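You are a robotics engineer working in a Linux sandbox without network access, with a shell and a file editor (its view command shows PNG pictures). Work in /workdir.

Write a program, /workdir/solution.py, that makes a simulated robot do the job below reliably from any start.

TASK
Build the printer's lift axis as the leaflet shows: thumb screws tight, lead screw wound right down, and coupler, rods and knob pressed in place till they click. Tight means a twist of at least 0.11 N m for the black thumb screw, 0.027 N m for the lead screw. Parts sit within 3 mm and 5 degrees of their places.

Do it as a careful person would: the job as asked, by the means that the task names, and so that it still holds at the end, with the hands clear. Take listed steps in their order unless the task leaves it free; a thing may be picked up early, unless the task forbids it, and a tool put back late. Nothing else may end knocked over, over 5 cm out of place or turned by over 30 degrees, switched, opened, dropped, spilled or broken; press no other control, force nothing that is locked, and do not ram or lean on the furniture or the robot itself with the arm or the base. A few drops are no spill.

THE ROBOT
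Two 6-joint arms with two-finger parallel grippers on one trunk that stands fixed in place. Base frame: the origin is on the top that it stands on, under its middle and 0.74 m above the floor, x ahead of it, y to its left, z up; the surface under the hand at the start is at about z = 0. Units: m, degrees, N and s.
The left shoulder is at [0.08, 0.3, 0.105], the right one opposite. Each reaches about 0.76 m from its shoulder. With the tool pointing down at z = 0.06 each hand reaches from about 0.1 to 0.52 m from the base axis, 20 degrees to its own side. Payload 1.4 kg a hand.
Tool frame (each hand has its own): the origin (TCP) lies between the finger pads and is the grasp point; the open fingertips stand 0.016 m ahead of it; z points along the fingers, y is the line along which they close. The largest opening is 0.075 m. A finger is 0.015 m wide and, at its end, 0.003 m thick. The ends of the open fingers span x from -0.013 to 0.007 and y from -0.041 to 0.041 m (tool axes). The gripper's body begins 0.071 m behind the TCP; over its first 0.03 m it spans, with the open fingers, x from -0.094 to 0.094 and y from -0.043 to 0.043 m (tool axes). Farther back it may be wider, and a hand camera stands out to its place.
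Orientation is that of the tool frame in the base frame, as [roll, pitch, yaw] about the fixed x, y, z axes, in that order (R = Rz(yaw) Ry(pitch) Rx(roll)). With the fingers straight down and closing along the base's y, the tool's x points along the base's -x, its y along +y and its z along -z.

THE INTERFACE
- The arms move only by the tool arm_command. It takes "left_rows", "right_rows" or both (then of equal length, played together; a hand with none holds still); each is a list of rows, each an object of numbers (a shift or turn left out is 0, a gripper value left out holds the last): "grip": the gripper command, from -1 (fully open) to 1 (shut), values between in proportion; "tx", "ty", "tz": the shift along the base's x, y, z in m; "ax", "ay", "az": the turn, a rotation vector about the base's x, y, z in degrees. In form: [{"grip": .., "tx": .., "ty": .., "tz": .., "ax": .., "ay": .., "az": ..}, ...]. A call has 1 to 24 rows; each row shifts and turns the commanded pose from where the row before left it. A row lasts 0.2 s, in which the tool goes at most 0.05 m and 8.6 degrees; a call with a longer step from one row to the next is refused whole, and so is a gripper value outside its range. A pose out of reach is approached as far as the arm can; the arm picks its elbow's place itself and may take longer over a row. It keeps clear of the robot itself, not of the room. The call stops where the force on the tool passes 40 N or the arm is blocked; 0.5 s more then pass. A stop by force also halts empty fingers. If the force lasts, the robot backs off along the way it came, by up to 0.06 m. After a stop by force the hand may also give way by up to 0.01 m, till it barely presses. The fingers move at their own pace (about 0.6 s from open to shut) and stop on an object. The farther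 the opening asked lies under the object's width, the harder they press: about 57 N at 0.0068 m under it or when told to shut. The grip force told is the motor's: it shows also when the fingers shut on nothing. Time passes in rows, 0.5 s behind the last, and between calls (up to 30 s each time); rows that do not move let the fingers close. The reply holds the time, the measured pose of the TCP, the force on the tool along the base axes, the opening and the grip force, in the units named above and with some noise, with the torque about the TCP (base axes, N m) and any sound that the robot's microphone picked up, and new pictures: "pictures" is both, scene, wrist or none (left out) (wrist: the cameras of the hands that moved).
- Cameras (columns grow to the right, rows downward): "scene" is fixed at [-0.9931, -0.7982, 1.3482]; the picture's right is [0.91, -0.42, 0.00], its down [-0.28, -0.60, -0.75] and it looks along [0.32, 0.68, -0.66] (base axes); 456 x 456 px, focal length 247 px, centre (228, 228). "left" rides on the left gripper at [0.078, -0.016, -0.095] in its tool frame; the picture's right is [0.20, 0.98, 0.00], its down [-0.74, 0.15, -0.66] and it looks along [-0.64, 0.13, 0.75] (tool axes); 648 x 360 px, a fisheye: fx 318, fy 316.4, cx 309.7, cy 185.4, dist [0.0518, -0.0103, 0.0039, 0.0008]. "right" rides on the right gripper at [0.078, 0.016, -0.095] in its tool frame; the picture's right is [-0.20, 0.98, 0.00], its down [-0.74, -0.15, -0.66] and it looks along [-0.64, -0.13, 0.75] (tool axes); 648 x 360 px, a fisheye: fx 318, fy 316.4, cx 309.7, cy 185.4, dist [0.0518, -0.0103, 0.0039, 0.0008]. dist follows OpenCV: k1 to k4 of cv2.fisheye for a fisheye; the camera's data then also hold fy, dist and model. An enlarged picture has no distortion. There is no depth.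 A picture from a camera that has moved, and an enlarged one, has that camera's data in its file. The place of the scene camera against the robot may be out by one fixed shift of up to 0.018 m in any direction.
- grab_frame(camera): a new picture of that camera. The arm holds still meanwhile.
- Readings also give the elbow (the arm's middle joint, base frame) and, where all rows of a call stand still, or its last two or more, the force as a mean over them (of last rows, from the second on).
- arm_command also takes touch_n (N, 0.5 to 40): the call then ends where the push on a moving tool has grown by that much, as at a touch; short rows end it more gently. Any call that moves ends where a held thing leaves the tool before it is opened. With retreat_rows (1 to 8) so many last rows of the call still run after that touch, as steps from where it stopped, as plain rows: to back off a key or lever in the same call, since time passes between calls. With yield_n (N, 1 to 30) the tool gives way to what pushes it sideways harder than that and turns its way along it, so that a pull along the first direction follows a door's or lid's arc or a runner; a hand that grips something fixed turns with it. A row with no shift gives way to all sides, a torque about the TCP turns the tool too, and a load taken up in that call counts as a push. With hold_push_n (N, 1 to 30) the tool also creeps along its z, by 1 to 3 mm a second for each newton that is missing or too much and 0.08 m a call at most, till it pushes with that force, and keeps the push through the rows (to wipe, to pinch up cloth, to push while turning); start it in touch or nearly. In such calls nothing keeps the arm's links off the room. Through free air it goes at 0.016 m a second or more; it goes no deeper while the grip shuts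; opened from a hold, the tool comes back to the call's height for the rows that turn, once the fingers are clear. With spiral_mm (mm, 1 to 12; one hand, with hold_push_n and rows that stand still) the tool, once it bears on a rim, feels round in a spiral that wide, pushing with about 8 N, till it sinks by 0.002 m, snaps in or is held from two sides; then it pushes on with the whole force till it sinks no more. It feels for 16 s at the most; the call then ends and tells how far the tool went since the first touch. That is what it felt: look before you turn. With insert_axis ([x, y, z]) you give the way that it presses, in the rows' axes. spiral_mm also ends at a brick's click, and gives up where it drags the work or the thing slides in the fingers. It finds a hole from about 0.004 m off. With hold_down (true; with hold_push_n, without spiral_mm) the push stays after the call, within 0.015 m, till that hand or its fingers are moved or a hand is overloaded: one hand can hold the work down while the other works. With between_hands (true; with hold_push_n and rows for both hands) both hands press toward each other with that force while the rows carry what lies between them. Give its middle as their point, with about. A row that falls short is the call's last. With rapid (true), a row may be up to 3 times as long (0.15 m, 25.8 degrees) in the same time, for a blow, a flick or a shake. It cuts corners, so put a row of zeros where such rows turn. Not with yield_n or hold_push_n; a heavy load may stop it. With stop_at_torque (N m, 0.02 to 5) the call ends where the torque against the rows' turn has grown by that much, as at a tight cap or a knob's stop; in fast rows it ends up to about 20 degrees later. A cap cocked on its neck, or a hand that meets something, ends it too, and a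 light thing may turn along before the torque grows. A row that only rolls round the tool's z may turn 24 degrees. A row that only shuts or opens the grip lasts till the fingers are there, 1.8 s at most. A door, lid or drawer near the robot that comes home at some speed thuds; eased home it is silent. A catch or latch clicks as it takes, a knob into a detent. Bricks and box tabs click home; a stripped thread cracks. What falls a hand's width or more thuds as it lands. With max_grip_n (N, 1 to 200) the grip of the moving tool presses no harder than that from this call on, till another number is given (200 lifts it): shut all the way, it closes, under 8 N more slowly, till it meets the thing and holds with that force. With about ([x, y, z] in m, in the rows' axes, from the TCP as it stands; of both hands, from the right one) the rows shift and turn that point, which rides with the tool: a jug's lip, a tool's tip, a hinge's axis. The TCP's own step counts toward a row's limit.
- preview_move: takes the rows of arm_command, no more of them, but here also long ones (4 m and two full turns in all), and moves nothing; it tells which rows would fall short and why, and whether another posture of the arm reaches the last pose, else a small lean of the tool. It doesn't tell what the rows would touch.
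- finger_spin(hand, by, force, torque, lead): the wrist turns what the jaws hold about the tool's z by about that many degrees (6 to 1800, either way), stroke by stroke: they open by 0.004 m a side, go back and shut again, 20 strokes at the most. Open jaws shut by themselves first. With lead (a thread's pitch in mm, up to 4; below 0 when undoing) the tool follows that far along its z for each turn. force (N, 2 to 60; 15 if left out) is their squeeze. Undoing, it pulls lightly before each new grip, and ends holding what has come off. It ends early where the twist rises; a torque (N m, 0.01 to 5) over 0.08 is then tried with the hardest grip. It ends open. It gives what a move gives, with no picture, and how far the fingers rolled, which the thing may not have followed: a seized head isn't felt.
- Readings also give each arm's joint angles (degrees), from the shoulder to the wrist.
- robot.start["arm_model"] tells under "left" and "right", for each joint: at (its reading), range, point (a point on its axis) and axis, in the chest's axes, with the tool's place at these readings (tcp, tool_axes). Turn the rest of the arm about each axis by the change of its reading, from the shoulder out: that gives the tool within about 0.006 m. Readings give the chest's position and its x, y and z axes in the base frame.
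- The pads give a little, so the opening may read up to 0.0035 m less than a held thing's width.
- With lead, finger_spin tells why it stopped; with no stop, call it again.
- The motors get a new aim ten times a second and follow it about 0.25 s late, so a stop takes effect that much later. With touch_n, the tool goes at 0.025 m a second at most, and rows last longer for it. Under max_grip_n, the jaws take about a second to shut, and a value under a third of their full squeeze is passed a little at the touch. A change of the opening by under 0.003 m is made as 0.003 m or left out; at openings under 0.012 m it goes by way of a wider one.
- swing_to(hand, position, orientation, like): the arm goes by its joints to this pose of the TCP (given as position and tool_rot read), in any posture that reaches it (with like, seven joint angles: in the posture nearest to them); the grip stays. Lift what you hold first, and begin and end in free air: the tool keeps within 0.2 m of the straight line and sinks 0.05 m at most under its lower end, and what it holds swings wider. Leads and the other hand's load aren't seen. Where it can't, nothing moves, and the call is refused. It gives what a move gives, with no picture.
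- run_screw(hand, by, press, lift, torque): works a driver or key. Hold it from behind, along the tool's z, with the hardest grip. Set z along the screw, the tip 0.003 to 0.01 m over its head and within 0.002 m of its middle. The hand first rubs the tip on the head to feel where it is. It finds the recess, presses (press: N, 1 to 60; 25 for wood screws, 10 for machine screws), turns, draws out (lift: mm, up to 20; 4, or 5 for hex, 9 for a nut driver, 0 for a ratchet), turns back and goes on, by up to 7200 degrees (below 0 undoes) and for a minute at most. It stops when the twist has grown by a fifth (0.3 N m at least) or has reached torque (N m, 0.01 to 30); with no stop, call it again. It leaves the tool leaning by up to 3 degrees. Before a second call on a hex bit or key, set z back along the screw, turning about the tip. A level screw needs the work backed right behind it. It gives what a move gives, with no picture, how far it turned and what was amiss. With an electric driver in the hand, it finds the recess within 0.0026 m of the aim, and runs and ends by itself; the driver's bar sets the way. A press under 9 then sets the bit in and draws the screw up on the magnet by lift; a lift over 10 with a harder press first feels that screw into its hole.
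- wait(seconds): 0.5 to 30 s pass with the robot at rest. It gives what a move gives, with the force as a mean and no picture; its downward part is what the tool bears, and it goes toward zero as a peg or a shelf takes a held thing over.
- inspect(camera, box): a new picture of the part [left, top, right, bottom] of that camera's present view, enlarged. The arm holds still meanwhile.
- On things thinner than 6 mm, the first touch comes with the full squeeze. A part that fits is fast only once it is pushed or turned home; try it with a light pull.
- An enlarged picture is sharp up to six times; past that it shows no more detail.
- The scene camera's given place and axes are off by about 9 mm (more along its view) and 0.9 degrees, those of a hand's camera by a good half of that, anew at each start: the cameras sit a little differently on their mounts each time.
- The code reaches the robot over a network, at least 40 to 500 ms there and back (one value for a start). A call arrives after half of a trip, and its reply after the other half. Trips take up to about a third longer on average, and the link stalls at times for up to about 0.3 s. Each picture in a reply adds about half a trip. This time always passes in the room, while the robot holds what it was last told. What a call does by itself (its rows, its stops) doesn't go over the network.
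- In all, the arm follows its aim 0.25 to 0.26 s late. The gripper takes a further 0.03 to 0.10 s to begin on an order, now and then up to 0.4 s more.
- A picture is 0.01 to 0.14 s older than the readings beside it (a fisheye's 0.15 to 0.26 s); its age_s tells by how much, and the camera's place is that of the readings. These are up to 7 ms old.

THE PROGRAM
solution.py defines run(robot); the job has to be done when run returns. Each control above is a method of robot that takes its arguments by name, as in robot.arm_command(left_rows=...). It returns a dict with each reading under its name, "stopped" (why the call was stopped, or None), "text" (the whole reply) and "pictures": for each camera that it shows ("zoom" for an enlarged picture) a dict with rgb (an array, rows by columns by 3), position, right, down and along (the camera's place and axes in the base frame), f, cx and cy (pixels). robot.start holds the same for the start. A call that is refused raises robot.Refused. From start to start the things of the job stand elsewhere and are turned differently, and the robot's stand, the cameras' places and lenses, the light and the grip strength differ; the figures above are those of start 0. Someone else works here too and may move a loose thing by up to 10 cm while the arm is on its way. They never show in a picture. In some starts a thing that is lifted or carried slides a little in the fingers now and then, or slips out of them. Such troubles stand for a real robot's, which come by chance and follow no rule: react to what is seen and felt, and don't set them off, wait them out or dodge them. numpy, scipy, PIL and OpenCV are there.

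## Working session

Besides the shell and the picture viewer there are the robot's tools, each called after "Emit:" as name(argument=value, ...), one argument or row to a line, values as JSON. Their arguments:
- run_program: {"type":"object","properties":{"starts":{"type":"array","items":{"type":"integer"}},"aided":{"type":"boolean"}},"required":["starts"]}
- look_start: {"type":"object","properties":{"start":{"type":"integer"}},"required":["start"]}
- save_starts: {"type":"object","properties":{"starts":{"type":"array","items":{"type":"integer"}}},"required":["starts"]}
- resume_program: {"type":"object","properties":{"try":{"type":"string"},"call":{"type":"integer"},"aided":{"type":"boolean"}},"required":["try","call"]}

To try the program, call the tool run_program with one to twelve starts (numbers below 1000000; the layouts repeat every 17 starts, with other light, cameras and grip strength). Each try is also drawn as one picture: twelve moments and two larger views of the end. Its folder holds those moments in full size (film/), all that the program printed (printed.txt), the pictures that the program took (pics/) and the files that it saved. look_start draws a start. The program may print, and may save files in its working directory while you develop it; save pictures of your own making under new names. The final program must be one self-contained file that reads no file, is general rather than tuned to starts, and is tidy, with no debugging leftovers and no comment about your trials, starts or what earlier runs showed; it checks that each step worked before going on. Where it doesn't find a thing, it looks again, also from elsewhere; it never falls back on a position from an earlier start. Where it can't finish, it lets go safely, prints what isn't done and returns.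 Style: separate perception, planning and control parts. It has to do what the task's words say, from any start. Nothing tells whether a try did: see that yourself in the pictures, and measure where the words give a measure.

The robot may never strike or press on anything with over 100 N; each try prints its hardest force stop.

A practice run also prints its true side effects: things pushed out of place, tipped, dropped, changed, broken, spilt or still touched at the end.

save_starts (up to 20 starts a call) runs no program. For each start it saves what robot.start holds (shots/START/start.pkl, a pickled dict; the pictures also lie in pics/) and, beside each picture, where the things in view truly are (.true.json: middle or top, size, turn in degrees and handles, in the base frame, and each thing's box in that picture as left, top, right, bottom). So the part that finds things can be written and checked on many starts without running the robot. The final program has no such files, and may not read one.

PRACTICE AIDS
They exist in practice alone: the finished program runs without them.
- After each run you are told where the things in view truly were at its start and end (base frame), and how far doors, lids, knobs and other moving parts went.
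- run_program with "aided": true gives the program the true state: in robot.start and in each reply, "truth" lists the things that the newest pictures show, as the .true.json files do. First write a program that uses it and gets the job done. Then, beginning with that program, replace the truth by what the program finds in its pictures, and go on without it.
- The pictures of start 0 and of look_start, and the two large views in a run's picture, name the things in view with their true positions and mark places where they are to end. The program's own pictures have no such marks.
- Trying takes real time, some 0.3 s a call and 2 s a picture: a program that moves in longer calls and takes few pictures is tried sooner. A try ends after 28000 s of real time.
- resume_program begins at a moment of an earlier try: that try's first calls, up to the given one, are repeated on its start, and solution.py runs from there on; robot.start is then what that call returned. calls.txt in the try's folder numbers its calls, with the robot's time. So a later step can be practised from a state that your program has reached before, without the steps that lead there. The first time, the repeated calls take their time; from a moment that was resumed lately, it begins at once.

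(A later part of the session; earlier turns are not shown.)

```bash
cd /workdir/dev; cat src/f_eyes* src/f_map*
```

```text
def picture_pose(picture):
    axes = np.array([picture['right'], picture['down'], picture['along']], float).T
    return frame(Rotation.from_matrix(axes).as_matrix(), picture['position'])


def table_tint(rgb):
    """The tones of the table's wood under a camera's colour cast."""
    tones = tones_of(cv2.blur(rgb, (5, 5)))[::4, ::4].reshape(-1, 3)
    wood = (tones[:, 0] > 0.05) & (tones[:, 0] < 0.45) & (tones[:, 1] < -0.25) & (tones[:, 1] > -0.8) & (tones[:, 2] > 3.8)
    return np.median(tones[wood, :2], 0) if wood.sum() > 50 else np.array([0.22, -0.45])


# A finger's silhouette as its camera sees it: ends (x, y from the pad, z) in mm, side, samples.
FINGER_EDGES = [((4.9, 3.12, 15.1), (4.9, 7.54, -9.3), 1, 18), ((4.9, 7.54, -9.3), (4.9, 23.6, -47.7), 1, 26),
                ((4.9, 23.6, -47.7), (4.9, 23.4, -56.0), 1, 4), ((3.9, 0, 16.6), (-7.1, 0, 16.6), -1, 8),
                ((-7.1, 0, 16.6), (-36.4, 1.7, -14.4), -1, 22), ((-36.4, 1.7, -14.4), (-57.5, 3.0, -39.4), -1, 12)]


def finger_outline(opening, T):
    points, tangents, inside_first = [], [], []
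    for side in (1, -1):
        for *ends, outward, count in FINGER_EDGES:
            a, b = ((np.array(end) * MM + [0, opening / 2, 0]) * [1, side, 1] for end in ends)
            p, t = along_line(a, b, norm(b - a) / count)
            across = np.cross(apply(T, p), t @ T[:3, :3].T) @ T[:3, :3]
            points.append(p)
            tangents.append(t)
            inside_first.append(across[:, 1] * side * outward > 0)
    first = np.concatenate(inside_first)
    return Outline(np.vstack(points), np.vstack(tangents), np.where(first, 'dark', ''),
                   np.where(first, '', 'dark'), np.ones(len(first)))


class Shot:
    """A wide picture with the readings of both arms at that time."""

    def __init__(self, hand, view, belief, link):
        self.hand, self.view = hand, view
        self.readings = {side: (belief.reading[side].copy(), belief.play[side].copy(), link.opening(side)) for side in HANDS}


def bore_width(view, face):
    """The width, along the face's y, of what does not look like the flat end round a bore."""
    span = np.arange(-8, 8.01, 0.2) * MM
    points = np.stack(np.broadcast_arrays(span[None], span[:, None], 0.0), -1)
    light, radius = np.log(view.sample(view.project(apply(face, points))) + 12), np.linalg.norm(points, axis=-1)
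    flat = np.median(light[(radius > 0.006) & (radius < 0.008) & (np.abs(points[..., 0]) < 0.004)], 0)
    odd = (np.linalg.norm(cv2.blur(light, (3, 3)) - flat, axis=-1) > 0.33) & (radius < 0.0062)
    return (odd.sum(1) > 6).sum() * 0.2 * MM


LEAST_SAMPLES = 18


class Eyes:
    """Takes pictures with the hands' cameras and measures things in them."""

    def __init__(self, link, belief):
        self.link, self.belief = link, belief
        self.tint, self.lens = {}, {}
        for hand in HANDS:
            picture = link.robot.start['pictures'][hand]
            self.tint[hand] = table_tint(picture['rgb'])
            self.lens[hand] = View(picture, self.tint[hand])
            mount = inverse(link.read_pose(hand)) @ picture_pose(picture)
            belief.put(camera_of(hand), hand, mount, spread(4, 0.45))
            belief.constrain('base', hand, link.read_pose(hand), np.linalg.inv(spread(9, 90)))

    def wide(self, hand):
        return View(self.link.picture(hand), self.tint[hand])

    def shot(self, hand):
        return Shot(hand, self.wide(hand), self.belief, self.link)

    def close(self, hand, points):
        """An enlarged picture that holds these points of the camera's frame, or None."""
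        lens = self.lens[hand]
        pixels = lens.project(points)
        low, high = pixels.min(0) - 4, pixels.max(0) + 4
        grow = np.maximum(0, np.maximum(54, 0.7 * (high - low).max()) - (high - low)) / 2
        low, high = np.maximum(low - grow, 0), np.minimum(high + grow, [lens.width, lens.height])
        if (high - low).min() < 20 or (points[:, 2] < 0.02).all():
            return None
        return View(self.link.picture(hand, [int(v) for v in (*low, *high)]), self.tint[hand])

    def surroundings(self, hand, name):
        """The other parts near a part, and the fingers, in a camera's frame."""
        to_camera = inverse(self.belief.pose(camera_of(hand)))
        centre = apply(to_camera @ self.belief.pose(name), middle_of(name))
        reach = norm(np.subtract(*bounds(shape_of(name)))) / 2
        others = []
        for other in self.belief.parts():
            if other != name:
                T = to_camera @ self.belief.pose(other)
                at = apply(T, middle_of(other))
                apart = norm(at - unit(centre) * np.clip(at @ unit(centre), 0, norm(centre) + 0.1))
                if apart < reach + norm(np.subtract(*bounds(shape_of(other)))) / 2:
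                    others.append((shape_of(other), T))
        return others, [(finger_bodies(self.link.opening(h)), to_camera @ self.belief.pose(h)) for h in HANDS]

    def outliner(self, hand, name):
        solids, around = shape_of(name), self.surroundings(hand, name)
        spacing = np.clip(norm(np.subtract(*bounds(solids))) / 45, 0.001, 0.0035)
        return lambda T: visible_outline(solids, T, spacing, *around)

    def fit(self, hand, name, view, outline_at, least_support):
        guess, J, prior = self.belief.relative(camera_of(hand), name)
        prior = 1.004 * prior + spread(0.08, 0.06)
        fit = fit_edges(view, outline_at, guess, prior, roughness_of(name))
        twist = to_twist(inverse(guess) @ fit.pose)
        surprise = float(np.sqrt(twist @ np.linalg.solve(prior, twist)))
        good = fit.support >= least_support and surprise < 7 if fit.samples >= LEAST_SAMPLES else None
        TRACE('fit', hand=hand, name=name, view=view, outline_at=outline_at, guess=guess, prior=prior, fit=fit, surprise=surprise, good=good)
        if good:
            cap = np.linalg.solve(np.eye(6) + fit.information @ (0.004 * prior), fit.information)
            self.belief.absorb(J, prior, twist, cap)
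        return good

    def framed(self, hand, name):
        """An enlarged picture of the place where a part should be."""
        T, _, covariance = self.belief.relative(camera_of(hand), name)
        margin = min(0.03, 0.003 + 2 * np.sqrt(np.trace(covariance[:3, :3]) / 2))
        corners = corners_of(shape_of(name))
        return self.close(hand, apply(T, corners + margin * np.sign(corners - middle_of(name))))

    def measure(self, hand, name, view=None, least_support=0.45):
        """Looks at a part where it should be; tells whether it is there, or None if that place is hidden."""
        outline_at, T = self.outliner(hand, name), self.belief.relative(camera_of(hand), name)[0]
        if edge_motion(view or self.lens[hand], outline_at(T), T)[3].sum() < LEAST_SAMPLES:
            return None
        view = view or self.framed(hand, name)
        return view and self.fit(hand, name, view, outline_at, least_support)

    def track(self, hands, name, doubts):
        """Measures a part that may have moved by one of these growing amounts."""
        self.belief.loosen(name, doubts[0])
        results = [self.measure(hand, name) for hand in hands]
        if True in results or False not in results:
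            return True in results or None
        return any(self.hunt(hands, name, doubt) for doubt in doubts[1:])

    def hunt(self, hands, name, doubt):
        """Fits a part from many poses within a doubt, in all the cameras, and keeps the best."""
        before = self.belief.snapshot()
        self.belief.loosen(name, doubt)
        views = [(hand, self.framed(hand, name), self.outliner(hand, name)) for hand in hands]
        views = [view for view in views if view[1]]
        self.belief.go_back(before)
        sizes, axes = np.linalg.eigh(doubt)
        draws = np.random.default_rng(0).standard_normal((30, 6)) * np.linspace(0, 1.3, 30)[:, None] ** 0.5
        trials = []
        for draw, (hand, view, outline_at) in zip(draws, itertools.cycle(views)):
            pose = self.belief.relative(camera_of(hand), name)[0]
            fit = self.trial(hand, name, view, outline_at, from_twist(axes @ (np.sqrt(np.abs(sizes)) * draw)), doubt / 4)
            trials.append((fit.merit(), inverse(pose) @ fit.pose, hand))
        for merit, change, first in sorted(trials, key=lambda trial: -trial[0])[:3]:
            TRACE('hunt', name=name, merit=merit, change=(to_twist(change) * [1e3, 1e3, 1e3, 57.3, 57.3, 57.3]).round(1))
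            before = self.belief.snapshot()
            self.belief.reframe(name, change)
            self.belief.loosen(name, doubt / 4)
            results = [self.measure(hand, name, view, 0.5) for hand, view, _ in sorted(views, key=lambda view: view[0] != first)]
            if merit > 0.5 and True in results and (False not in results or merit > 0.65):
                return True
            self.belief.go_back(before)
        return False

    def trial(self, hand, name, view, outline_at, change, doubt):
        """Fits a part as if it stood changed from where the belief has it, and leaves the belief as it is."""
        pose, _, covariance = self.belief.relative(camera_of(hand), name)
        return fit_edges(view, outline_at, pose @ change, carried(inverse(change), covariance) + doubt, roughness_of(name))

    def identify(self, hand, name, least_support=0.55):
        """Finds how a part lies on the table, where the belief holds only the spot under its heart."""
        spot, reach = self.belief.relative(camera_of(hand), name)[0], reach_of(name) + 0.008
        box = np.array(list(itertools.product((-1, 1), (-1, 1), (0, 1)))) * [reach, reach, bounds(shape_of(name))[1][2]]
        view = self.close(hand, apply(spot, box))
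        if view is None:
            return False
        outline_at, trials = self.outliner(hand, name), []
        for rest in resting_poses(name):
            yaws = yaws_of(name, rest, 30)
            doubt = carried(inverse(rest), spread(0.1, [0.1, 0.1, 13 if len(yaws) > 1 else 0.1]))
            doubt += spread(0.1, [0.1, 2 * is_lying(rest) + 0.1, 0.1], heart_of(name))
            for yaw in yaws:
                fit = self.trial(hand, name, view, outline_at, turn(Z, yaw) @ rest, doubt)
                turned = yaw_of(inverse(spot) @ fit.pose @ inverse(rest)) if len(yaws) > 1 else 0.0
                trials.append((fit.merit() - 0.06 * (lean_of(rest) > 150), turn(Z, turned) @ rest, doubt))
        TRACE('identify', name=name, merits=sorted([(round(t[0], 2), round(lean_of(t[1])), round(yaw_of(t[1]))) for t in trials])[::-1][:4])
        _, change, doubt = max(trials, key=lambda trial: trial[0])
        self.belief.reframe(name, change)
        self.belief.loosen(name, doubt / 3)
        return self.measure(hand, name, view=view, least_support=least_support)

    def orient_stand(self, hand, view, holes):
        """Turns the stand in the belief so that its wide holes lie at the end where the rods are."""
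        stand, fingers = self.belief.relative(camera_of(hand), 'stand')[0], self.surroundings(hand, 'stand')[1]
        outline_at = lambda T: visible_outline(shape_of('rod'), T, 0.003, [(shape_of('stand'), stand)], fingers)
        ways = [np.eye(4), turn(Z, 180)]
        fits = [[fit_edges(view, outline_at, stand @ way @ hole, LOOSE_IN_HOLE) for hole in holes] for way in ways]
        TRACE('orient', merits=[[(round(fit.support, 2), fit.samples) for fit in these] for these in fits])
        self.belief.reframe('stand', ways[int(np.argmax([sum((fit.support - 0.35) * fit.samples for fit in these) for these in fits]))])

    def read_bore(self, hand, name):
        """Turns the coupler in the belief so that its wide bore is its upper end; tells whether it could be seen."""
        pose, length = self.belief.relative(camera_of(hand), name)[0], top_of(name)[2]
        eye = inverse(pose)[:3, 3]
        face = pose @ shift(z=length * (eye[2] > 0)) @ turn(Z, heading(eye))
        view = self.framed(hand, name)
        if view is None or abs(unit(inverse(face)[:3, 3])[2]) < 0.3:
            return False
        width = bore_width(view, face)
        TRACE('bore', width=width * 1e3, angle=angle_between(inverse(face)[:3, 3], Z))
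        if not 0.0007 < abs(width - 0.0082) < 0.004:
            return False
        if (width > 0.0082) != (eye[2] > 0):
            self.belief.reframe(name, shift(z=length) @ turn(Y, 180))
        return True

    def teal_patches(self, hand, view):
        """Rays to the teal patches of a wide picture that are as large as the foot, largest first."""
        teal = likeness('teal', view.tones(cv2.blur(view.smooth, (3, 3)))) > 0.5
        _, _, stats, centres = cv2.connectedComponentsWithStats(teal.astype(np.uint8))
        camera, rays = self.belief.pose(camera_of(hand)), view.rays(centres[1:])
        falling = -rays @ camera[2, :3]
        distances = (camera[2, 3] - 0.02) / np.maximum(falling, 1e-3)
        areas = stats[1:, 4] * (distances / view.focal[0]) ** 2 * (falling > 0.5)
        return [rays[i] * distances[i] for i in np.argsort(-areas)[:2] if 0.003 < areas[i] < 0.02]

    def spot_foot(self, hand, view):
        """Finds the foot in a wide picture while the arm's errors are not yet known."""
        camera = camera_of(hand)
        for patch in self.teal_patches(hand, view):
            before, new = self.belief.snapshot(), 'foot' not in self.belief.local
            if new:
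                self.belief.put('foot', 'base', shift(*apply(self.belief.pose(camera), patch)[:2]), spread([80, 80, 0.1], 0.05))
            T = self.belief.relative(camera, 'foot')[0]
            sight, miss = unit(patch @ T[:3, :3]), unit(patch) * norm(apply(T, 0.02 * Z)) - apply(T, 0.02 * Z)
            if norm(miss) < 0.09:
                across = np.zeros((6, 6))
                across[:3, :3] = (np.eye(3) - np.outer(sight, sight)) / 0.005 ** 2
                self.belief.constrain(camera, 'foot', moved(T, miss), across)
                if self.identify(hand, 'foot', 0.62) if new else self.measure(hand, 'foot', least_support=0.62):
                    return True
            self.belief.go_back(before)
        return False

    def measure_fingers(self, hand):
        opening = self.link.opening(hand)
        T = inverse(self.belief.local[camera_of(hand)])
        view = self.close(hand, apply(T, finger_outline(opening, T).points * [1, 1.15, 1] + [0, 0, 0.006]))
        return self.fit(hand, hand, view, lambda T: finger_outline(opening, T), 0.5)


def shades(view):
    """For each pixel of a wide picture, how much it looks like the table's wood and like each material."""
    tones = view.tones(view.smooth)
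    red, blue, light = np.moveaxis(tones, -1, 0)
    woody = step(0.085 - np.abs(red), 0.02) * step(0.1 - np.abs(blue), 0.025) * step(0.13 - blue + red, 0.025)
    light = light - np.percentile(light[woody >= min(0.5, woody.max())], 65)
    found = {colour: likeness(colour, tones) for colour in ('teal', 'blue', 'gold')}
    warm, redder = likeness('red', tones), step(blue + 0.2, 0.08)
    plain = np.clip(1 - warm - sum(found.values()), 0, 1)
    dark, neutral = step(-0.75 - light, 0.15), step(blue - red - 0.12, 0.03)
    return {**found, 'red': warm * redder, 'orange': warm * (1 - redder), 'wood': woody * step(light + 0.95, 0.12),
            'dark': plain * dark, 'white': plain * neutral * step(light + 0.45, 0.1), 'grey': plain * np.maximum(neutral, dark)}


class TableMap:
    """What several wide pictures agree on, over a grid on the table."""

    CELL = 0.0025

    def __init__(self, belief, shots, known):
        low, high = (-0.04, -0.62), (0.68, 0.62)
        self.low, self.views, self.levels = np.array(low), [], {}
        self.grid = np.stack(np.meshgrid(*(np.arange(a, b, self.CELL) for a, b in zip(low, high)), indexing='ij'), -1)
        for shot in shots:
            to_camera = inverse(belief.camera_then(shot.hand, *shot.readings[shot.hand][:2])[0])
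            maps = shades(shot.view)
            seen = self.open_pixels(belief, shot, to_camera, known)
            self.views.append((shot.view, to_camera, np.stack([seen, *(seen * m for m in maps.values())], -1).astype(np.float32)))
        self.colours = list(maps)

    @staticmethod
    def open_pixels(belief, shot, to_camera, known):
        """The pixels of a shot that neither the robot nor a known part covers."""
        view, seen = shot.view, np.ones(shot.view.rgb.shape[:2], np.uint8)

        def cover(points):
            if (points[:, 2] > 0.01).all():
                ways = (points[:, None] + np.linspace(0, 1, 4)[:, None, None, None] * (points - points[:, None])).reshape(-1, 3)
                cv2.fillConvexPoly(seen, cv2.convexHull(np.rint(view.project(ways)).astype(np.int32)), 0)

        for hand in HANDS:
            frames = to_camera @ belief.camera_then(hand, *shot.readings[hand][:2])[1]
            for side, first in itertools.product((-1, 1), range(len(FINGER_SECTIONS) - 1)):
                cover(apply(frames[6], finger_corners(shot.readings[hand][2], side, FINGER_SECTIONS[first:first + 2])))
            centres, radii = arm_balls(frames, hand_balls(hand))
            first = len(hand_balls(hand)) * (hand == shot.hand)
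            for centre, radius in zip(centres[first:], radii[first:]):
                cover(centre + 1.25 * radius * BALL_POINTS)
        for name in known:
            for solid in shape_of(name):
                rim = solid.outline[::max(1, len(solid.outline) // 9)]
                cover(apply(to_camera @ belief.pose(name), [(*p, z) for p in rim for z in (solid.z0, solid.z1)]))
        return cv2.erode(seen, np.ones((5, 5), np.uint8)).astype(np.float32)

    def votes(self, points):
        """For points in the room: in how many pictures each is seen, and in how many it has each colour."""
        total = 0.0
        for view, to_camera, layers in self.views:
            local = apply(to_camera, points)
            pixels = np.rint(view.project(local)).astype(int)
            usable = view.holds(pixels, 1) & (local[..., 2] > 0.04)
            weight = usable * np.clip((0.75 - np.linalg.norm(local, axis=-1)) / 0.25, 0, 1)
            pixels *= usable[..., None]
            total = total + weight[..., None].astype(np.float32) * layers[pixels[..., 1], pixels[..., 0]]
        return total[..., 0], dict(zip(self.colours, np.moveaxis(total[..., 1:], -1, 0)))

    def level(self, height):
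        height = round(height / 0.004) * 0.004
        if height not in self.levels:
            self.levels[height] = self.votes(np.dstack([self.grid, np.full(self.grid.shape[:2], height)]))
        return self.levels[height]

    def candidates(self, name):
        """Merits and poses of the places where a part may rest, best first."""
        main, best = main_solid(name), np.zeros(self.grid.shape[:2], np.float32)
        broad = [solid for solid in shape_of(name) if np.ptp(solid.outline[:, 0]) > 0.8 * np.ptp(main.outline[:, 0])]
        poses, choice = [], np.zeros(best.shape, int)
        for rest in resting_poses(name):
            low, high = np.sort(apply(rest, np.outer([broad[0].z0, broad[-1].z1], Z))[:, 2])
            height = (low + high) / 2 if is_lying(rest) else max(high - 0.005, (low + high) / 2)
            seen, votes = self.level(height)
            own = sum(votes[colour] for colour in LOOKS.get(kind_of(name), [main.colour])) / (seen + 0.3)
            bare = np.minimum(1, (votes['wood'] + 0.2) / (0.4 * seen + 0.2))
            for yaw in yaws_of(name, rest, 7.5 if main.z1 - main.z0 > 0.1 or symmetry_of(name) else 22.5):
                inside, ring = self.stencil(name, turn(Z, yaw) @ rest, height)
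                merit = cv2.filter2D(own, -1, inside - 0.7 * ring) + 0.6 * (cv2.filter2D(bare, -1, ring) - 1)
                choice[merit > best], best = len(poses), np.maximum(best, merit)
                poses.append(turn(Z, yaw) @ rest)
        peaks = np.argwhere((best > 0.22) & (best == cv2.dilate(best, np.ones((11, 11)))))
        found = [(float(best[i, j]), shift(*self.grid[i, j]) @ poses[choice[i, j]]) for i, j in peaks]
        return sorted(found, key=lambda candidate: -candidate[0])

    def stencil(self, name, pose, height):
        """Weights for the cells within a part's main body, and for a ring round the part."""
        cells = int((reach_of(name) + 0.01) / self.CELL)
        span = self.CELL * np.arange(-cells, cells + 1)
        points = np.array(list(itertools.product(span, span, [height])))
        blocks = blocks_of(name, pose)
        inside = np.min([block.distance(points) for block in blocks], 0) < -0.001
        gap = np.min([block.distance(np.c_[points[:, :2], np.full(len(points), block.pose[2, 3])]) for block in blocks], 0)
        return [(mask / mask.sum()).reshape(len(span), -1).astype(np.float32) for mask in (inside, (gap > 0.003) & (gap < 0.009))]

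    def heights(self):
        """How high things may stand on each cell: till a picture shows wood through the room above it."""
        seen, votes = self.level(0.004)
        wood = votes['wood'] > 0.3 * seen
        on_table_ = cv2.erode((wood[np.abs(self.grid[:, 0, 0] - 0.22) < 0.12].mean(0) > 0.3).astype(np.uint8), np.ones((21, 1)))[:, 0] > 0
        standing = ((seen > 0.9) | (self.grid[..., 0] > 0.56)) & ~wood & on_table_
        standing = cv2.morphologyEx(standing.astype(np.uint8), cv2.MORPH_OPEN, np.ones((3, 3))) > 0
        heights = 0.012 * standing
        for height in np.arange(0.012, 0.28, 0.01):
            count, colours = self.votes(np.c_[self.grid[standing], np.full(standing.sum(), height)])
            blind = (count < 0.5) & (self.grid[standing][:, 0] < 0.35)
            standing[standing] = (colours['wood'] < np.maximum(0.7, 0.2 * count)) & ~blind
            heights[standing] = height + 0.01
        return np.minimum(cv2.morphologyEx(heights, cv2.MORPH_CLOSE, np.ones((5, 5))), self.leaflet_slopes(heights > 0))

    def leaflet_slopes(self, covered):
        """The greatest height on each cell that the leaflets have, which lean back from their front edges."""
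        seen, votes = self.level(0.004)
        limit = np.full(covered.shape, np.inf)
        paper = cv2.morphologyEx(covered.astype(np.uint8), cv2.MORPH_OPEN, np.ones((31, 31)))
        count, labels = cv2.connectedComponents(paper)
        for label in range(1, count):
            sheet = labels == label
            if votes['white'][sheet].sum() > 0.4 * seen[sheet].sum():
                sheet = covered & (cv2.dilate(sheet.astype(np.uint8), np.ones((9, 41))) > 0)
                front = cv2.erode(np.where(sheet, self.grid[..., 0], 9.0).min(0), np.ones((21, 1)))[:, 0]
                limit[sheet] = np.maximum(0.02, 0.03 + 2.4 * (self.grid[..., 0] - front))[sheet]
        return limit


LOOKS = {'motor': ['grey'], 'stand': ['grey'], 'rod': ['grey'], 'lead screw': ['grey'], 'carriage': ['orange', 'red', 'gold'],
         'strap': ['orange', 'red']}
BALL_POINTS = unit([p for p in itertools.product((-1, 0, 1), repeat=3) if sum(map(abs, p)) in (1, 3)])
```

```bash
cd /workdir/dev; cat src/g_plan* src/g_tgrasp*
```

```text
# ======================================================================================
# Planning
# ======================================================================================

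class Block:
    """A box or an upright cylinder (in its own frame) that the arms keep clear of."""

    def __init__(self, pose, half, is_round=False):
        self.pose, self.half, self.is_round = pose, np.array(half, float), is_round
        self.extent = np.abs(pose[:3, :3]) @ self.half

    def distance(self, points):
        over = np.abs((points - self.pose[:3, 3]) @ self.pose[:3, :3])
        if self.is_round:
            over = np.c_[np.hypot(over[:, 0], over[:, 1]) - self.half[0], over[:, 2] - self.half[2]]
        else:
            over -= self.half
        return np.sqrt((np.maximum(over, 0) ** 2).sum(1)) + np.minimum(over.max(1), 0)


class Clutter:
    """All that stands on the table beside the known parts, from its height on each cell of a map."""

    def __init__(self, table):
        ground = np.c_[table.grid.reshape(-1, 2), np.zeros(table.grid.size // 2)]
        own = np.min([block.distance(ground) for block in TRUNK], 0).reshape(table.grid.shape[:2]) < 0.025
        heights, self.cell = cv2.dilate(table.heights() * ~own, np.ones((2, 2)))[1::2, 1::2], 2 * table.CELL
        self.low, levels = np.r_[table.low + table.CELL / 2, 0.0], np.arange(0, 0.33, self.cell)
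        self.field = distance_transform_edt(heights[..., None] <= levels) * self.cell - self.cell / 2
        self.extent = (np.array(self.field.shape) - 1) * self.cell / 2
        self.pose = shift(*self.low + self.extent)

    def distance(self, points):
        return map_coordinates(self.field, ((points - self.low) / self.cell).T, order=1, mode='nearest')


def blocks_of(name, pose):
    found = []
    for solid in shape_of(name):
        low, high = bounds([solid])
        found.append(Block(pose @ shift(*(low + high) / 2), (high - low) / 2, solid.circle is not None))
    return found


TRUNK = [Block(shift(0, 0, 0.25), (0.042, 0.042, 0.25), True),
         Block(np.eye(4), (0.062, 0.062, 0.015), True),
         *(Block(shift(*shoulder(hand)), (0.055, 0.055, 0.06), True) for hand in HANDS),
         *(Block(shift(*shoulder(hand)), (0.038, 0.102, 0.012)) for hand in HANDS)]
WIDE_BERTH = 0.03


def gaps(centres, radii, blocks):
    """How far each ball is from the table and the blocks, up to a wide berth."""
    points, radius = centres.reshape(-1, 3), np.broadcast_to(radii, centres.shape[:-1]).ravel()
    gap = np.minimum(points[:, 2] - radius, WIDE_BERTH)
    if len(points):
        reach = radius + WIDE_BERTH
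        low, high = (points - reach[:, None]).T.copy(), (points + reach[:, None]).T.copy()
        least, most = low.min(1), high.max(1)
        for block in blocks:
            a, b = block.pose[:3, 3] - block.extent, block.pose[:3, 3] + block.extent
            if (b > least).all() and (a < most).all():
                near = np.flatnonzero((low[2] < b[2]) & (low[0] < b[0]) & (high[0] > a[0])
                                      & (low[1] < b[1]) & (high[1] > a[1]))
                gap[near] = np.minimum(gap[near], block.distance(points[near]) - radius[near])
    return gap.reshape(centres.shape[:-1])


def body_balls(belief, hand, q, opening):
    """Balls of an arm at one or more postures, as the other arm must avoid them."""
    fingers = finger_balls(opening)
    centres, radii = arm_balls(belief.frames(hand, q), np.vstack([fingers[-26:], fingers[:20:3], hand_balls(hand)]))
    return centres.reshape(-1, 3), np.broadcast_to(radii, centres.shape[:-1]).ravel()


class Space:
    """The room as one arm meets it, with its fingers at some opening and perhaps a part in them."""

    def __init__(self, belief, hand, blocks, opening, cargo=None, other=None):
        self.belief, self.hand, self.blocks, self.other = belief, hand, blocks + TRUNK, other
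        self.fingers = finger_balls(opening)
        self.on_tool = np.vstack([self.fingers, hand_balls(hand)] + ([] if cargo is None else [cargo]))

    def slack(self, q):
        """Degrees left to the nearest joint limit; negative beyond it."""
        reading = q - self.belief.errors[self.hand][0]
        return np.nan_to_num(np.minimum(reading - LOWEST, HIGHEST - reading).min(-1), nan=-90.0)

    def clearance(self, q):
        """The least gap between the arm and anything else, for each posture. The body needs more."""
        q = np.atleast_2d(q)
        centres, radii = arm_balls(self.belief.frames(self.hand, q), self.on_tool)
        count = len(self.on_tool)
        moving = np.r_[:count, count + 4:len(radii)]
        gap = gaps(centres[:, moving], radii[moving], self.blocks).min(1)
        gap = np.minimum(gap, wrist_reach(q) - 0.055)
        coarse = np.r_[:len(self.fingers):5, len(self.fingers):count]
        own = np.r_[count + 1:count + 5]
        apart = np.linalg.norm(centres[:, coarse, None] - centres[:, None, own], axis=-1)
        gap = np.minimum(gap, (apart - radii[coarse, None] - radii[own]).min((1, 2)) - 0.01)
        if self.other is not None:
            mine = np.r_[coarse, count + 3:len(radii)]
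            apart = cdist(centres[:, mine].reshape(-1, 3), self.other[0]) - self.other[1]
            gap = np.minimum(gap, (apart.min(1).reshape(len(q), -1) - radii[mine]).min(1) - 0.02)
        return gap

    def postures(self, poses, least_slack=2.0):
        """Joint angles and clearance for tool poses; the clearance is -1 out of reach."""
        q = self.belief.solve(self.hand, poses)
        gap = np.full(q.shape[:-1], -1.0)
        reachable = self.slack(q) >= least_slack
        if reachable.any():
            chosen = q[reachable]
            gap[reachable] = np.concatenate([self.clearance(chosen[i:i + 400]) for i in range(0, len(chosen), 400)])
        return q, gap

    def route(self, start, goal, berth=0.018):
        """Postures that lead from start to goal in straight legs of the joints, or None.

        The way keeps a berth from all things, but near its ends only as much as these have."""
        rng, nodes = np.random.default_rng(0), np.array([start, goal])
        at_ends, blocked, free = self.clearance(nodes) - 0.002, set(), set()

        def clear(q):
            away = cdist(q * JOINT_SWEEP, np.array([start, goal]) * JOINT_SWEEP)
            needed = (at_ends + np.maximum(0, 0.2 * away - 0.008)).min(1)
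            return self.clearance(q) >= np.minimum(berth, needed)

        for count in (0, 30, 90, 200):
            stones = self.stepping_stones(start, goal, count, rng)
            nodes = np.vstack([nodes, stones[clear(stones)]]) if len(stones) else nodes
            lengths = cdist(nodes * JOINT_SWEEP, nodes * JOINT_SWEEP) + 0.03
            for a, b in blocked:
                lengths[a, b] = lengths[b, a] = 0
            for _ in range(200):
                before, way = dijkstra(lengths, indices=1, return_predecessors=True)[1], [0]
                if before[0] < 0:
                    break
                while way[-1] != 1:
                    way.append(before[way[-1]])
                for a, b in zip(way, way[1:]):
                    if (a, b) not in free and not clear(np.linspace(nodes[a], nodes[b], int(lengths[a, b] / 0.012))).all():
                        blocked.add((a, b))
                        lengths[a, b] = lengths[b, a] = 0
                        break
                    free.add((a, b))
                else:
                    return nodes[way[1:]]
        return None

    def stepping_stones(self, start, goal, count, rng):
        """Postures between two others and above them, and some a little way from either."""
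        if not count:
            return np.zeros((0, 6))
        share = np.clip(rng.uniform(-0.4, 1.4, (count, 1)), 0, 1)
        lifted = rng.uniform([-25, -50, -40, -45, -20, -25], [25, 5, 25, 20, 20, 25], (count, 6))
        q = start + share * (goal - start) + lifted * rng.uniform(0.2, 1.2, (count, 1))
        near = []
        for T in self.belief.frames(self.hand, np.array([start, goal]))[:, 6]:
            near += [moved(T, rise * Z) for rise in (0.03, 0.06, 0.1) if count < 50]
            for back, aside, tilt in rng.uniform([0, -0.08, -25], [0.08, 0.03, 25], (count // 6, 3)):
                near.append(T @ shift(aside, 0, -back) @ turn(Y, tilt))
        q = np.vstack([q, self.belief.solve(self.hand, np.array(near))])
        return q[self.slack(q) > 2]


JOINT_SWEEP = np.radians([0.35, 0.4, 0.38, 0.27, 0.2, 0.14])


def viewing_poses(mount, target, distances, elevations, azimuths, offsets=(14.0,), rolls=(0.0,)):
    """Tool poses whose camera sees the target from these places, so many degrees past the fingertips."""
    d, elevation, azimuth, offset, roll = (g.ravel() for g in np.meshgrid(distances, elevations, azimuths, offsets, rolls))
    sight = Rotation.from_euler('ZYX', np.c_[azimuth, elevation, roll], degrees=True)
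    axis = sight * Rotation.from_euler('Y', -offset[:, None], degrees=True)
    camera = np.tile(np.eye(4), (len(d), 1, 1))
    camera[:, :3, :3] = axis.as_matrix() @ np.c_[Y, Z, X]
    camera[:, :3, 3] = target - d[:, None] * sight.apply(X)
    return camera @ inverse(mount)


class Hold:
    """A way to pinch a part: its width there, the heights and sideways places of the pinch (best first)
    how much wider the fingers open to take it and the way they leave it by, in the tool's axes; all in mm.
    An endwise pinch closes along the part's axis."""

    TILTS = np.array([0, 10, 20, 26, 32, 38, 44, 50, 55, 60, 70, 80, 90, 105, 120, 135, 150])

    def __init__(self, width, heights, places=(0,), spare=13, way_out=(0, 0, -45), endwise=False):
        self.width, self.heights, self.places = width * MM, np.array(heights) * MM, np.array(places) * MM
        self.spare, self.way_out, self.endwise = spare * MM, np.array(way_out) * MM, endwise

    def narrow(self):
        return Hold(self.width / MM, self.heights / MM, self.places / MM, 6, self.way_out / MM)

    def backed(self, poses, share=1.0):
        return poses @ shift(*share * self.way_out)

    def grasps(self, lean):
        """Tool poses in the frame of a part that leans so far, and their costs."""
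        tilts = self.TILTS[np.abs(self.TILTS - lean) <= 48]
        depths = np.array([0, 2, 3.5, 5] if 45 < lean < 135 else [0]) * MM
        options = list(itertools.product(enumerate(self.heights), self.places, np.union1d(tilts, -tilts), depths))
        across = turn(X, 90) if self.endwise else np.eye(4)
        return (np.array([shift(place, 0, height) @ across @ turn(Y, -tilt) @ DOWN @ shift(*-PINCH - depth * Z)
                          for (_, height), place, tilt, depth in options]),
                np.array([0.25 * rank + 40 * abs(place) + 300 * depth for (rank, _), place, _, depth in options]))


SIDEWAYS = (-30, 0, -10)
HOLDS = {
    'foot': Hold(54, (19,), (36, -36, 42, -42)),
    'motor': Hold(42, (30, 32.5)),
    'strap': Hold(34, (8.6, 9.4), (0, 18, -18)),
    'screw': Hold(17, (27,)),
    'coupler': Hold(19, (15, 18)),
    'rod': Hold(10, (108, 116, 100, 125, 135), way_out=SIDEWAYS),
    'sleeve': Hold(20, (48, 54, 40, 30, 20, 12)),
    'carriage': Hold(34, (9.2, 10), (0, 22, -22)),
    'bushing': Hold(21, (20.5,)),
    'lead screw': Hold(8, (85, 95, 105, 75, 65), way_out=SIDEWAYS),
    'top block': Hold(34, (9.5, 11), (0, 22, -22)),
    'knob': Hold(26, (9.5, 11)),
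}
WEIGHTS = {'foot': 2.0, 'motor': 2.7, 'rod': 1.0, 'carriage': 0.5, 'lead screw': 0.5, 'top block': 0.5}
SPARE_TO_LEAVE, HOVER = 0.008, 0.016


def hold_of(name):
    return HOLDS[kind_of(name)]


def holds_for(name, pose):
    """The usual hold of a part, then those for one that lies close to something."""
    length = bounds(shape_of(name))[1][2] / MM
    holds = [hold_of(name), hold_of(name).narrow()]
    if 80 < lean_of(pose) < 100 and length < 62:
        holds.append(Hold(length, (length / 2,), spare=9, endwise=True))
    return holds


def lift_for(name):
    """How far a part is raised to be free of what it stood in."""
    return 0.032 if kind_of(name) in ('rod', 'lead screw', 'screw') else 0.02


def spins_of(name, pose):
    """The turns about its axis under which a part at this pose looks the same and can be pinched level."""
    count, first = symmetry_of(name) or 24, 0.0
    if is_lying(pose):
        count, first = 2, 0.0 if symmetry_of(name) else heading(pose[2, :2])
    return np.array([turn(Z, first + 360 * k / count) for k in range(count)])


class Seat:
    """Where a part is to go and how it gets there; heights are in mm above that place.

    At each entry the part meets something narrow, at its rest it stops by its own weight, and it may
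    be let go by as much as its fall above that. The guides are the parts that it is fitted to."""

    def __init__(self, pose, entries=(), guides=(), rest=0, fall=0, push=0, thread=None, parent='foot'):
        self.pose, self.parent, self.guides, self.push, self.thread = pose, parent, guides, push, thread
        self.entries, self.rest, self.fall = np.array(entries) * MM, rest * MM, fall * MM
        self.top = max(self.entries, default=0.0)

    def falls(self):
        return [fall for fall in np.array([0, 5, 10, 16, 24, 34, 46]) * MM if fall <= self.fall]


class Thread:
    """A thread's pitch in mm, how it is held and squeezed (N) for winding, and the twist (N m) that it is given.

    The fingers follow the sinking screw over its last so many mm."""

    def __init__(self, pitch, hold, squeeze, twist, follow=0):
        self.pitch, self.hold, self.squeeze, self.twist, self.follow = pitch * MM, hold, squeeze, twist, follow * MM


class Move:
    """A planned way to take a part: by which hand, under which spin of the part, and where it will be left."""

    def __init__(self, cost, hand, hold, grasp, spin, seat):
        self.cost, self.hand, self.hold, self.grasp, self.spin, self.seat = cost, hand, hold, grasp, spin, seat


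def station_costs(full, bare, hold, poses, rises, push):
    """For tool poses at which a part is taken or left: how poor each is; inf where it can't be done.

    The open hand must be able to back off, the hand with the part to stand so much higher, and the
    motors to aim far enough for the push."""
    stops = [(full, hold.backed(poses, share)) for share in (0, 0.33, 1)]
    stops += [(bare, moved(poses, rise * Z)) for rise in rises]
    cost = (np.degrees(np.arccos(np.clip(-poses[:, 2, 2], -1, 1))) / 32) ** 2
    alive = np.flatnonzero(np.all([full.slack(full.belief.solve(full.hand, stop)) > 1.5 for _, stop in stops], 0))
    if push and len(alive):
        q = full.belief.solve(full.hand, poses[alive])
        ahead = yielding(full.hand, q, push)
        cost[alive] += 0.4 * np.maximum(0, 2 - full.slack(q + ahead)) + (push / strongest_push(full.hand, q)) ** 2
    for space, stop in stops:
        q, gap = space.postures(stop[alive], 1.5)
        good = gap >= 0.0008
        alive, q, gap = alive[good], q[good], gap[good]
        cost[alive] += 0.6 * np.exp(-gap / 0.003) + 0.5 * np.exp(-space.slack(q) / 4) + 0.1 * (q[:, 4] / 40) ** 2
    result = np.full(len(poses), np.inf)
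    result[alive] = cost[alive]
    return result


class Planner:
    """Chooses hands, grasps, viewpoints and spots on the table."""

    def __init__(self, link, belief):
        self.link, self.belief, self.clutter = link, belief, list(UNSEEN)

    def parts(self, without=None):
        return [block for name in self.belief.parts() if name != without for block in blocks_of(name, self.belief.pose(name))]

    def blocks(self, without=None):
        return self.clutter + self.parts(without)

    def body(self, hand, postures=()):
        q = np.vstack([self.belief.true_joints(hand), *postures])
        return body_balls(self.belief, hand, q, self.link.opening(hand))

    def space(self, hand, others_postures=()):
        """The room as it is now, and with the other arm also at these postures."""
        held, cargo = self.belief.held_by(hand), None
        if held:
            cargo = part_balls(held)
            cargo[:, :3] = apply(self.belief.local[held], cargo[:, :3])
        return Space(self.belief, hand, self.blocks(held), self.link.opening(hand), cargo,
                     self.body(OTHER[hand], others_postures))

    def stations(self, hand, name, pose, hold, grasps, rises, spare, push=0):
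        """For each grasp: the cost of taking or leaving a part at a pose, and the best spin for it."""
        spins, blocks, opening = spins_of(name, pose), self.blocks(name), hold.width + spare
        full = Space(self.belief, hand, blocks + blocks_of(name, pose), opening)
        poses = (pose @ spins @ grasps[:, None]).reshape(-1, 4, 4)
        cost = station_costs(full, Space(self.belief, hand, blocks, opening), hold, poses, rises, push).reshape(-1, len(spins))
        return cost.min(1), spins[cost.argmin(1)]

    def taking(self, hand, name, pose, hold, grasps):
        return self.stations(hand, name, pose, hold, grasps, [lift_for(name)], hold.spare)

    def leaving(self, hand, name, seat, hold, grasps):
        """For each grasp: the cost of bringing a part to its seat, its spin there and the height it is let go at."""
        cost, spins = np.full(len(grasps), np.inf), np.tile(np.eye(4), (len(grasps), 1, 1))
        heights = np.zeros(len(grasps))
        for fall in seat.falls():
            open_ = np.flatnonzero(cost > 90 * fall + 1)
            if len(open_):
                height = (0.0 if seat.push else seat.rest) + fall
                rises = np.linspace(0, seat.top + HOVER - height, 2 + int(seat.top / 0.04))[1:]
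                pose = moved(self.belief.pose(seat.parent) @ seat.pose, height * Z)
                new, spin = self.stations(hand, name, pose, hold, grasps[open_], rises, SPARE_TO_LEAVE, seat.push / 2)
                better = new + 90 * fall < cost[open_]
                chosen = open_[better]
                cost[chosen], spins[chosen], heights[chosen] = new[better] + 90 * fall, spin[better], height
        return cost, spins, heights

    def direct(self, name, pose, seat, hold):
        """The best way to bring a part from a pose to a seat in one hand, or None."""
        grasps, costs = hold.grasps(lean_of(pose))
        moves = []
        for hand in HANDS:
            take, spins = self.taking(hand, name, pose, hold, grasps)
            possible = np.flatnonzero(np.isfinite(take))
            if len(possible):
                total = (costs + take)[possible] + self.leaving(hand, name, seat, hold, grasps[possible])[0]
                best = possible[total.argmin()]
                moves.append(Move(total.min(), hand, hold, grasps[best], spins[best], seat))
        return min((move for move in moves if move.cost < np.inf), key=lambda move: move.cost, default=None)

    def pressing(self, name, seat):
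        """The best way to pinch a part that rests on its seat, so as to push it home; or None."""
        hold, moves = hold_of(name), []
        grasps, costs = hold.grasps(0.0)
        for hand in HANDS:
            cost, spins = self.stations(hand, name, self.belief.pose(name), hold, grasps, [], SPARE_TO_LEAVE, 2 * seat.push)
            best = (cost + costs).argmin()
            moves.append(Move(cost[best] + costs[best], hand, hold, grasps[best], spins[best], seat))
        return min((move for move in moves if move.cost < np.inf), key=lambda move: move.cost, default=None)

    def free_spots(self, name):
        """A few spots on the table with room for a part, near it and in good reach."""
        grid = np.array(list(itertools.product(np.arange(0.1, 0.46, 0.015), np.arange(-0.48, 0.48, 0.015), [0.008])))
        room = np.min([block.distance(grid) for block in self.blocks(name) + TRUNK], 0)
        spare = room - reach_of(name)
        wishes = [self.belief.pose(name)[:2, 3], (0.28, 0.0), (0.38, 0.0), (0.32, 0.2), (0.32, -0.2), (0.2, 0.1), (0.2, -0.1)]
        cost = cdist(wishes, grid[:, :2]) + 4 * np.maximum(0, 0.035 - spare) + (spare < 0.008)
        return grid[np.unique(cost.argmin(1)), :2]

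    def relay(self, name, seat, hold):
        """The best move to a spot on the table from which a part can be brought on to its seat, or None."""
        pose, moves = self.belief.pose(name), []
        for spot, rest in itertools.product(self.free_spots(name), resting_poses(name)):
            for yaw in yaws_of(name, rest, 30 if symmetry_of(name) else 45):
                if lean_of(rest) < 120 and heart_of(name)[2] * rest[2, 2] < 2 * hold_of(name).width:
                    via = on_table(*spot, yaw) @ rest
                    onward = self.direct(name, via, seat, hold_of(name))
                    first = onward and self.direct(name, pose, Seat(via, parent='base'), hold)
                    if first:
                        first.cost = 0.5 * first.cost + onward.cost + 2
                        moves.append(first)
        return min(moves, key=lambda move: move.cost, default=None)

    def transfer(self, name, seat):
        """The next move that brings a part toward its seat."""
        pose = self.belief.pose(name)
        for hold in holds_for(name, pose):
            grasps = hold.grasps(lean_of(pose))[0]
            if any(np.isfinite(self.taking(hand, name, pose, hold, grasps)[0]).any() for hand in HANDS):
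                moves = [None if hold.endwise else self.direct(name, pose, seat, hold)]
                if moves[0] is None or moves[0].cost > 9:
                    moves.append(self.relay(name, seat, hold))
                if any(moves):
                    return min(filter(None, moves), key=lambda move: move.cost)
        return None

    def lookouts(self, hand, target, distances, elevations, others_postures=(), berth=0.022, tried=(), along=None):
        """Postures from which a hand's camera sees a point, best along some line, and how poor each is."""
        poses = viewing_poses(self.belief.local[camera_of(hand)], target, distances, elevations,
                              np.arange(0, 360, 12), (8, 17), (-22, 0, 22))
        space = self.space(hand, others_postures)
        q, gap = space.postures(poses, 3)
        q, eye = q[gap > berth], (poses[gap > berth] @ self.belief.local[camera_of(hand)])[:, :3, 3]
        distance = np.linalg.norm(eye - target, axis=1)
        sight = target + unit(eye - target)[:, None] * np.array([12, 18, 25, 33, 42, 52, 64, 78, 94, 112, 135])[:, None] * MM
        hidden = (gaps(sight, 0.002, space.blocks) < 0).any(1)
        shaded = (cdist(sight[:, 3:].reshape(-1, 3), space.other[0]) < space.other[1] + 0.012).any(1).reshape(-1, 8).any(1)
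        cost = 2.0 * hidden + 3.0 * shaded + 6 * distance + np.linalg.norm((q - self.belief.true_joints(hand)) * JOINT_SWEEP, axis=1)
        if along is not None:
            aligned = np.abs(unit(eye - target) @ along)
            q, eye, cost = q[aligned > 0.33], eye[aligned > 0.33], (cost + 5 * (1 - aligned))[aligned > 0.33]
        for place in tried:
            cost += 3 * np.exp(-(np.linalg.norm(unit(eye - target) - unit(place - target), axis=1) / 0.5) ** 2)
        return q, cost

    def strokes(self, name, seat):
        """The hand, grasp and tool headings that wind a screw farthest in one stroke, and the heading to come by; or None."""
        hold, best = seat.thread.hold, (0.0, None)
        axis = frame(origin=(self.belief.pose(seat.parent) @ seat.pose)[:3, 3])
        grasps, costs = hold.grasps(0.0)
        angles = np.arange(0, -360, -10.0)
        poses = axis @ np.array([turn(Z, angle) for angle in angles]) @ grasps[:, None]
        raised = moved(poses, seat.thread.follow * Z)
        for hand in HANDS:
            space = Space(self.belief, hand, self.blocks(name), hold.width + hold.spare)
            q, gap = space.postures(poses, 4)
            free = (gap > 0.0015) & (space.postures(raised, 4)[1] > 0.0015)
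            doors = np.all([space.postures(hold.backed(raised, share), 2)[1] > 0.0015 for share in (0.33, 0.67, 1)], 0)
            onward = free & np.roll(free, -1, 1) & (np.abs(np.roll(q, -1, 1) - q).max(2) < 25)
            for grasp, cost, row, door in zip(grasps, costs, onward, doors):
                lengths = [np.r_[np.roll(row, -first), False].argmin() for first in range(len(row))]
                first = int(np.argmax(lengths))
                steps = np.arange(lengths[first] + 1)
                ways_in = steps[np.roll(door, -first)[steps]]
                merit = lengths[first] / (1 + 0.1 * cost + (180 - lean_of(grasp)) / 100)
                if lengths[first] > 2 and len(ways_in) and merit > best[0]:
                    headings = angles[first] - 10 * steps
                    best = (merit, (hand, grasp, headings, headings[ways_in[len(ways_in) // 3]]))
        return best[1]
```

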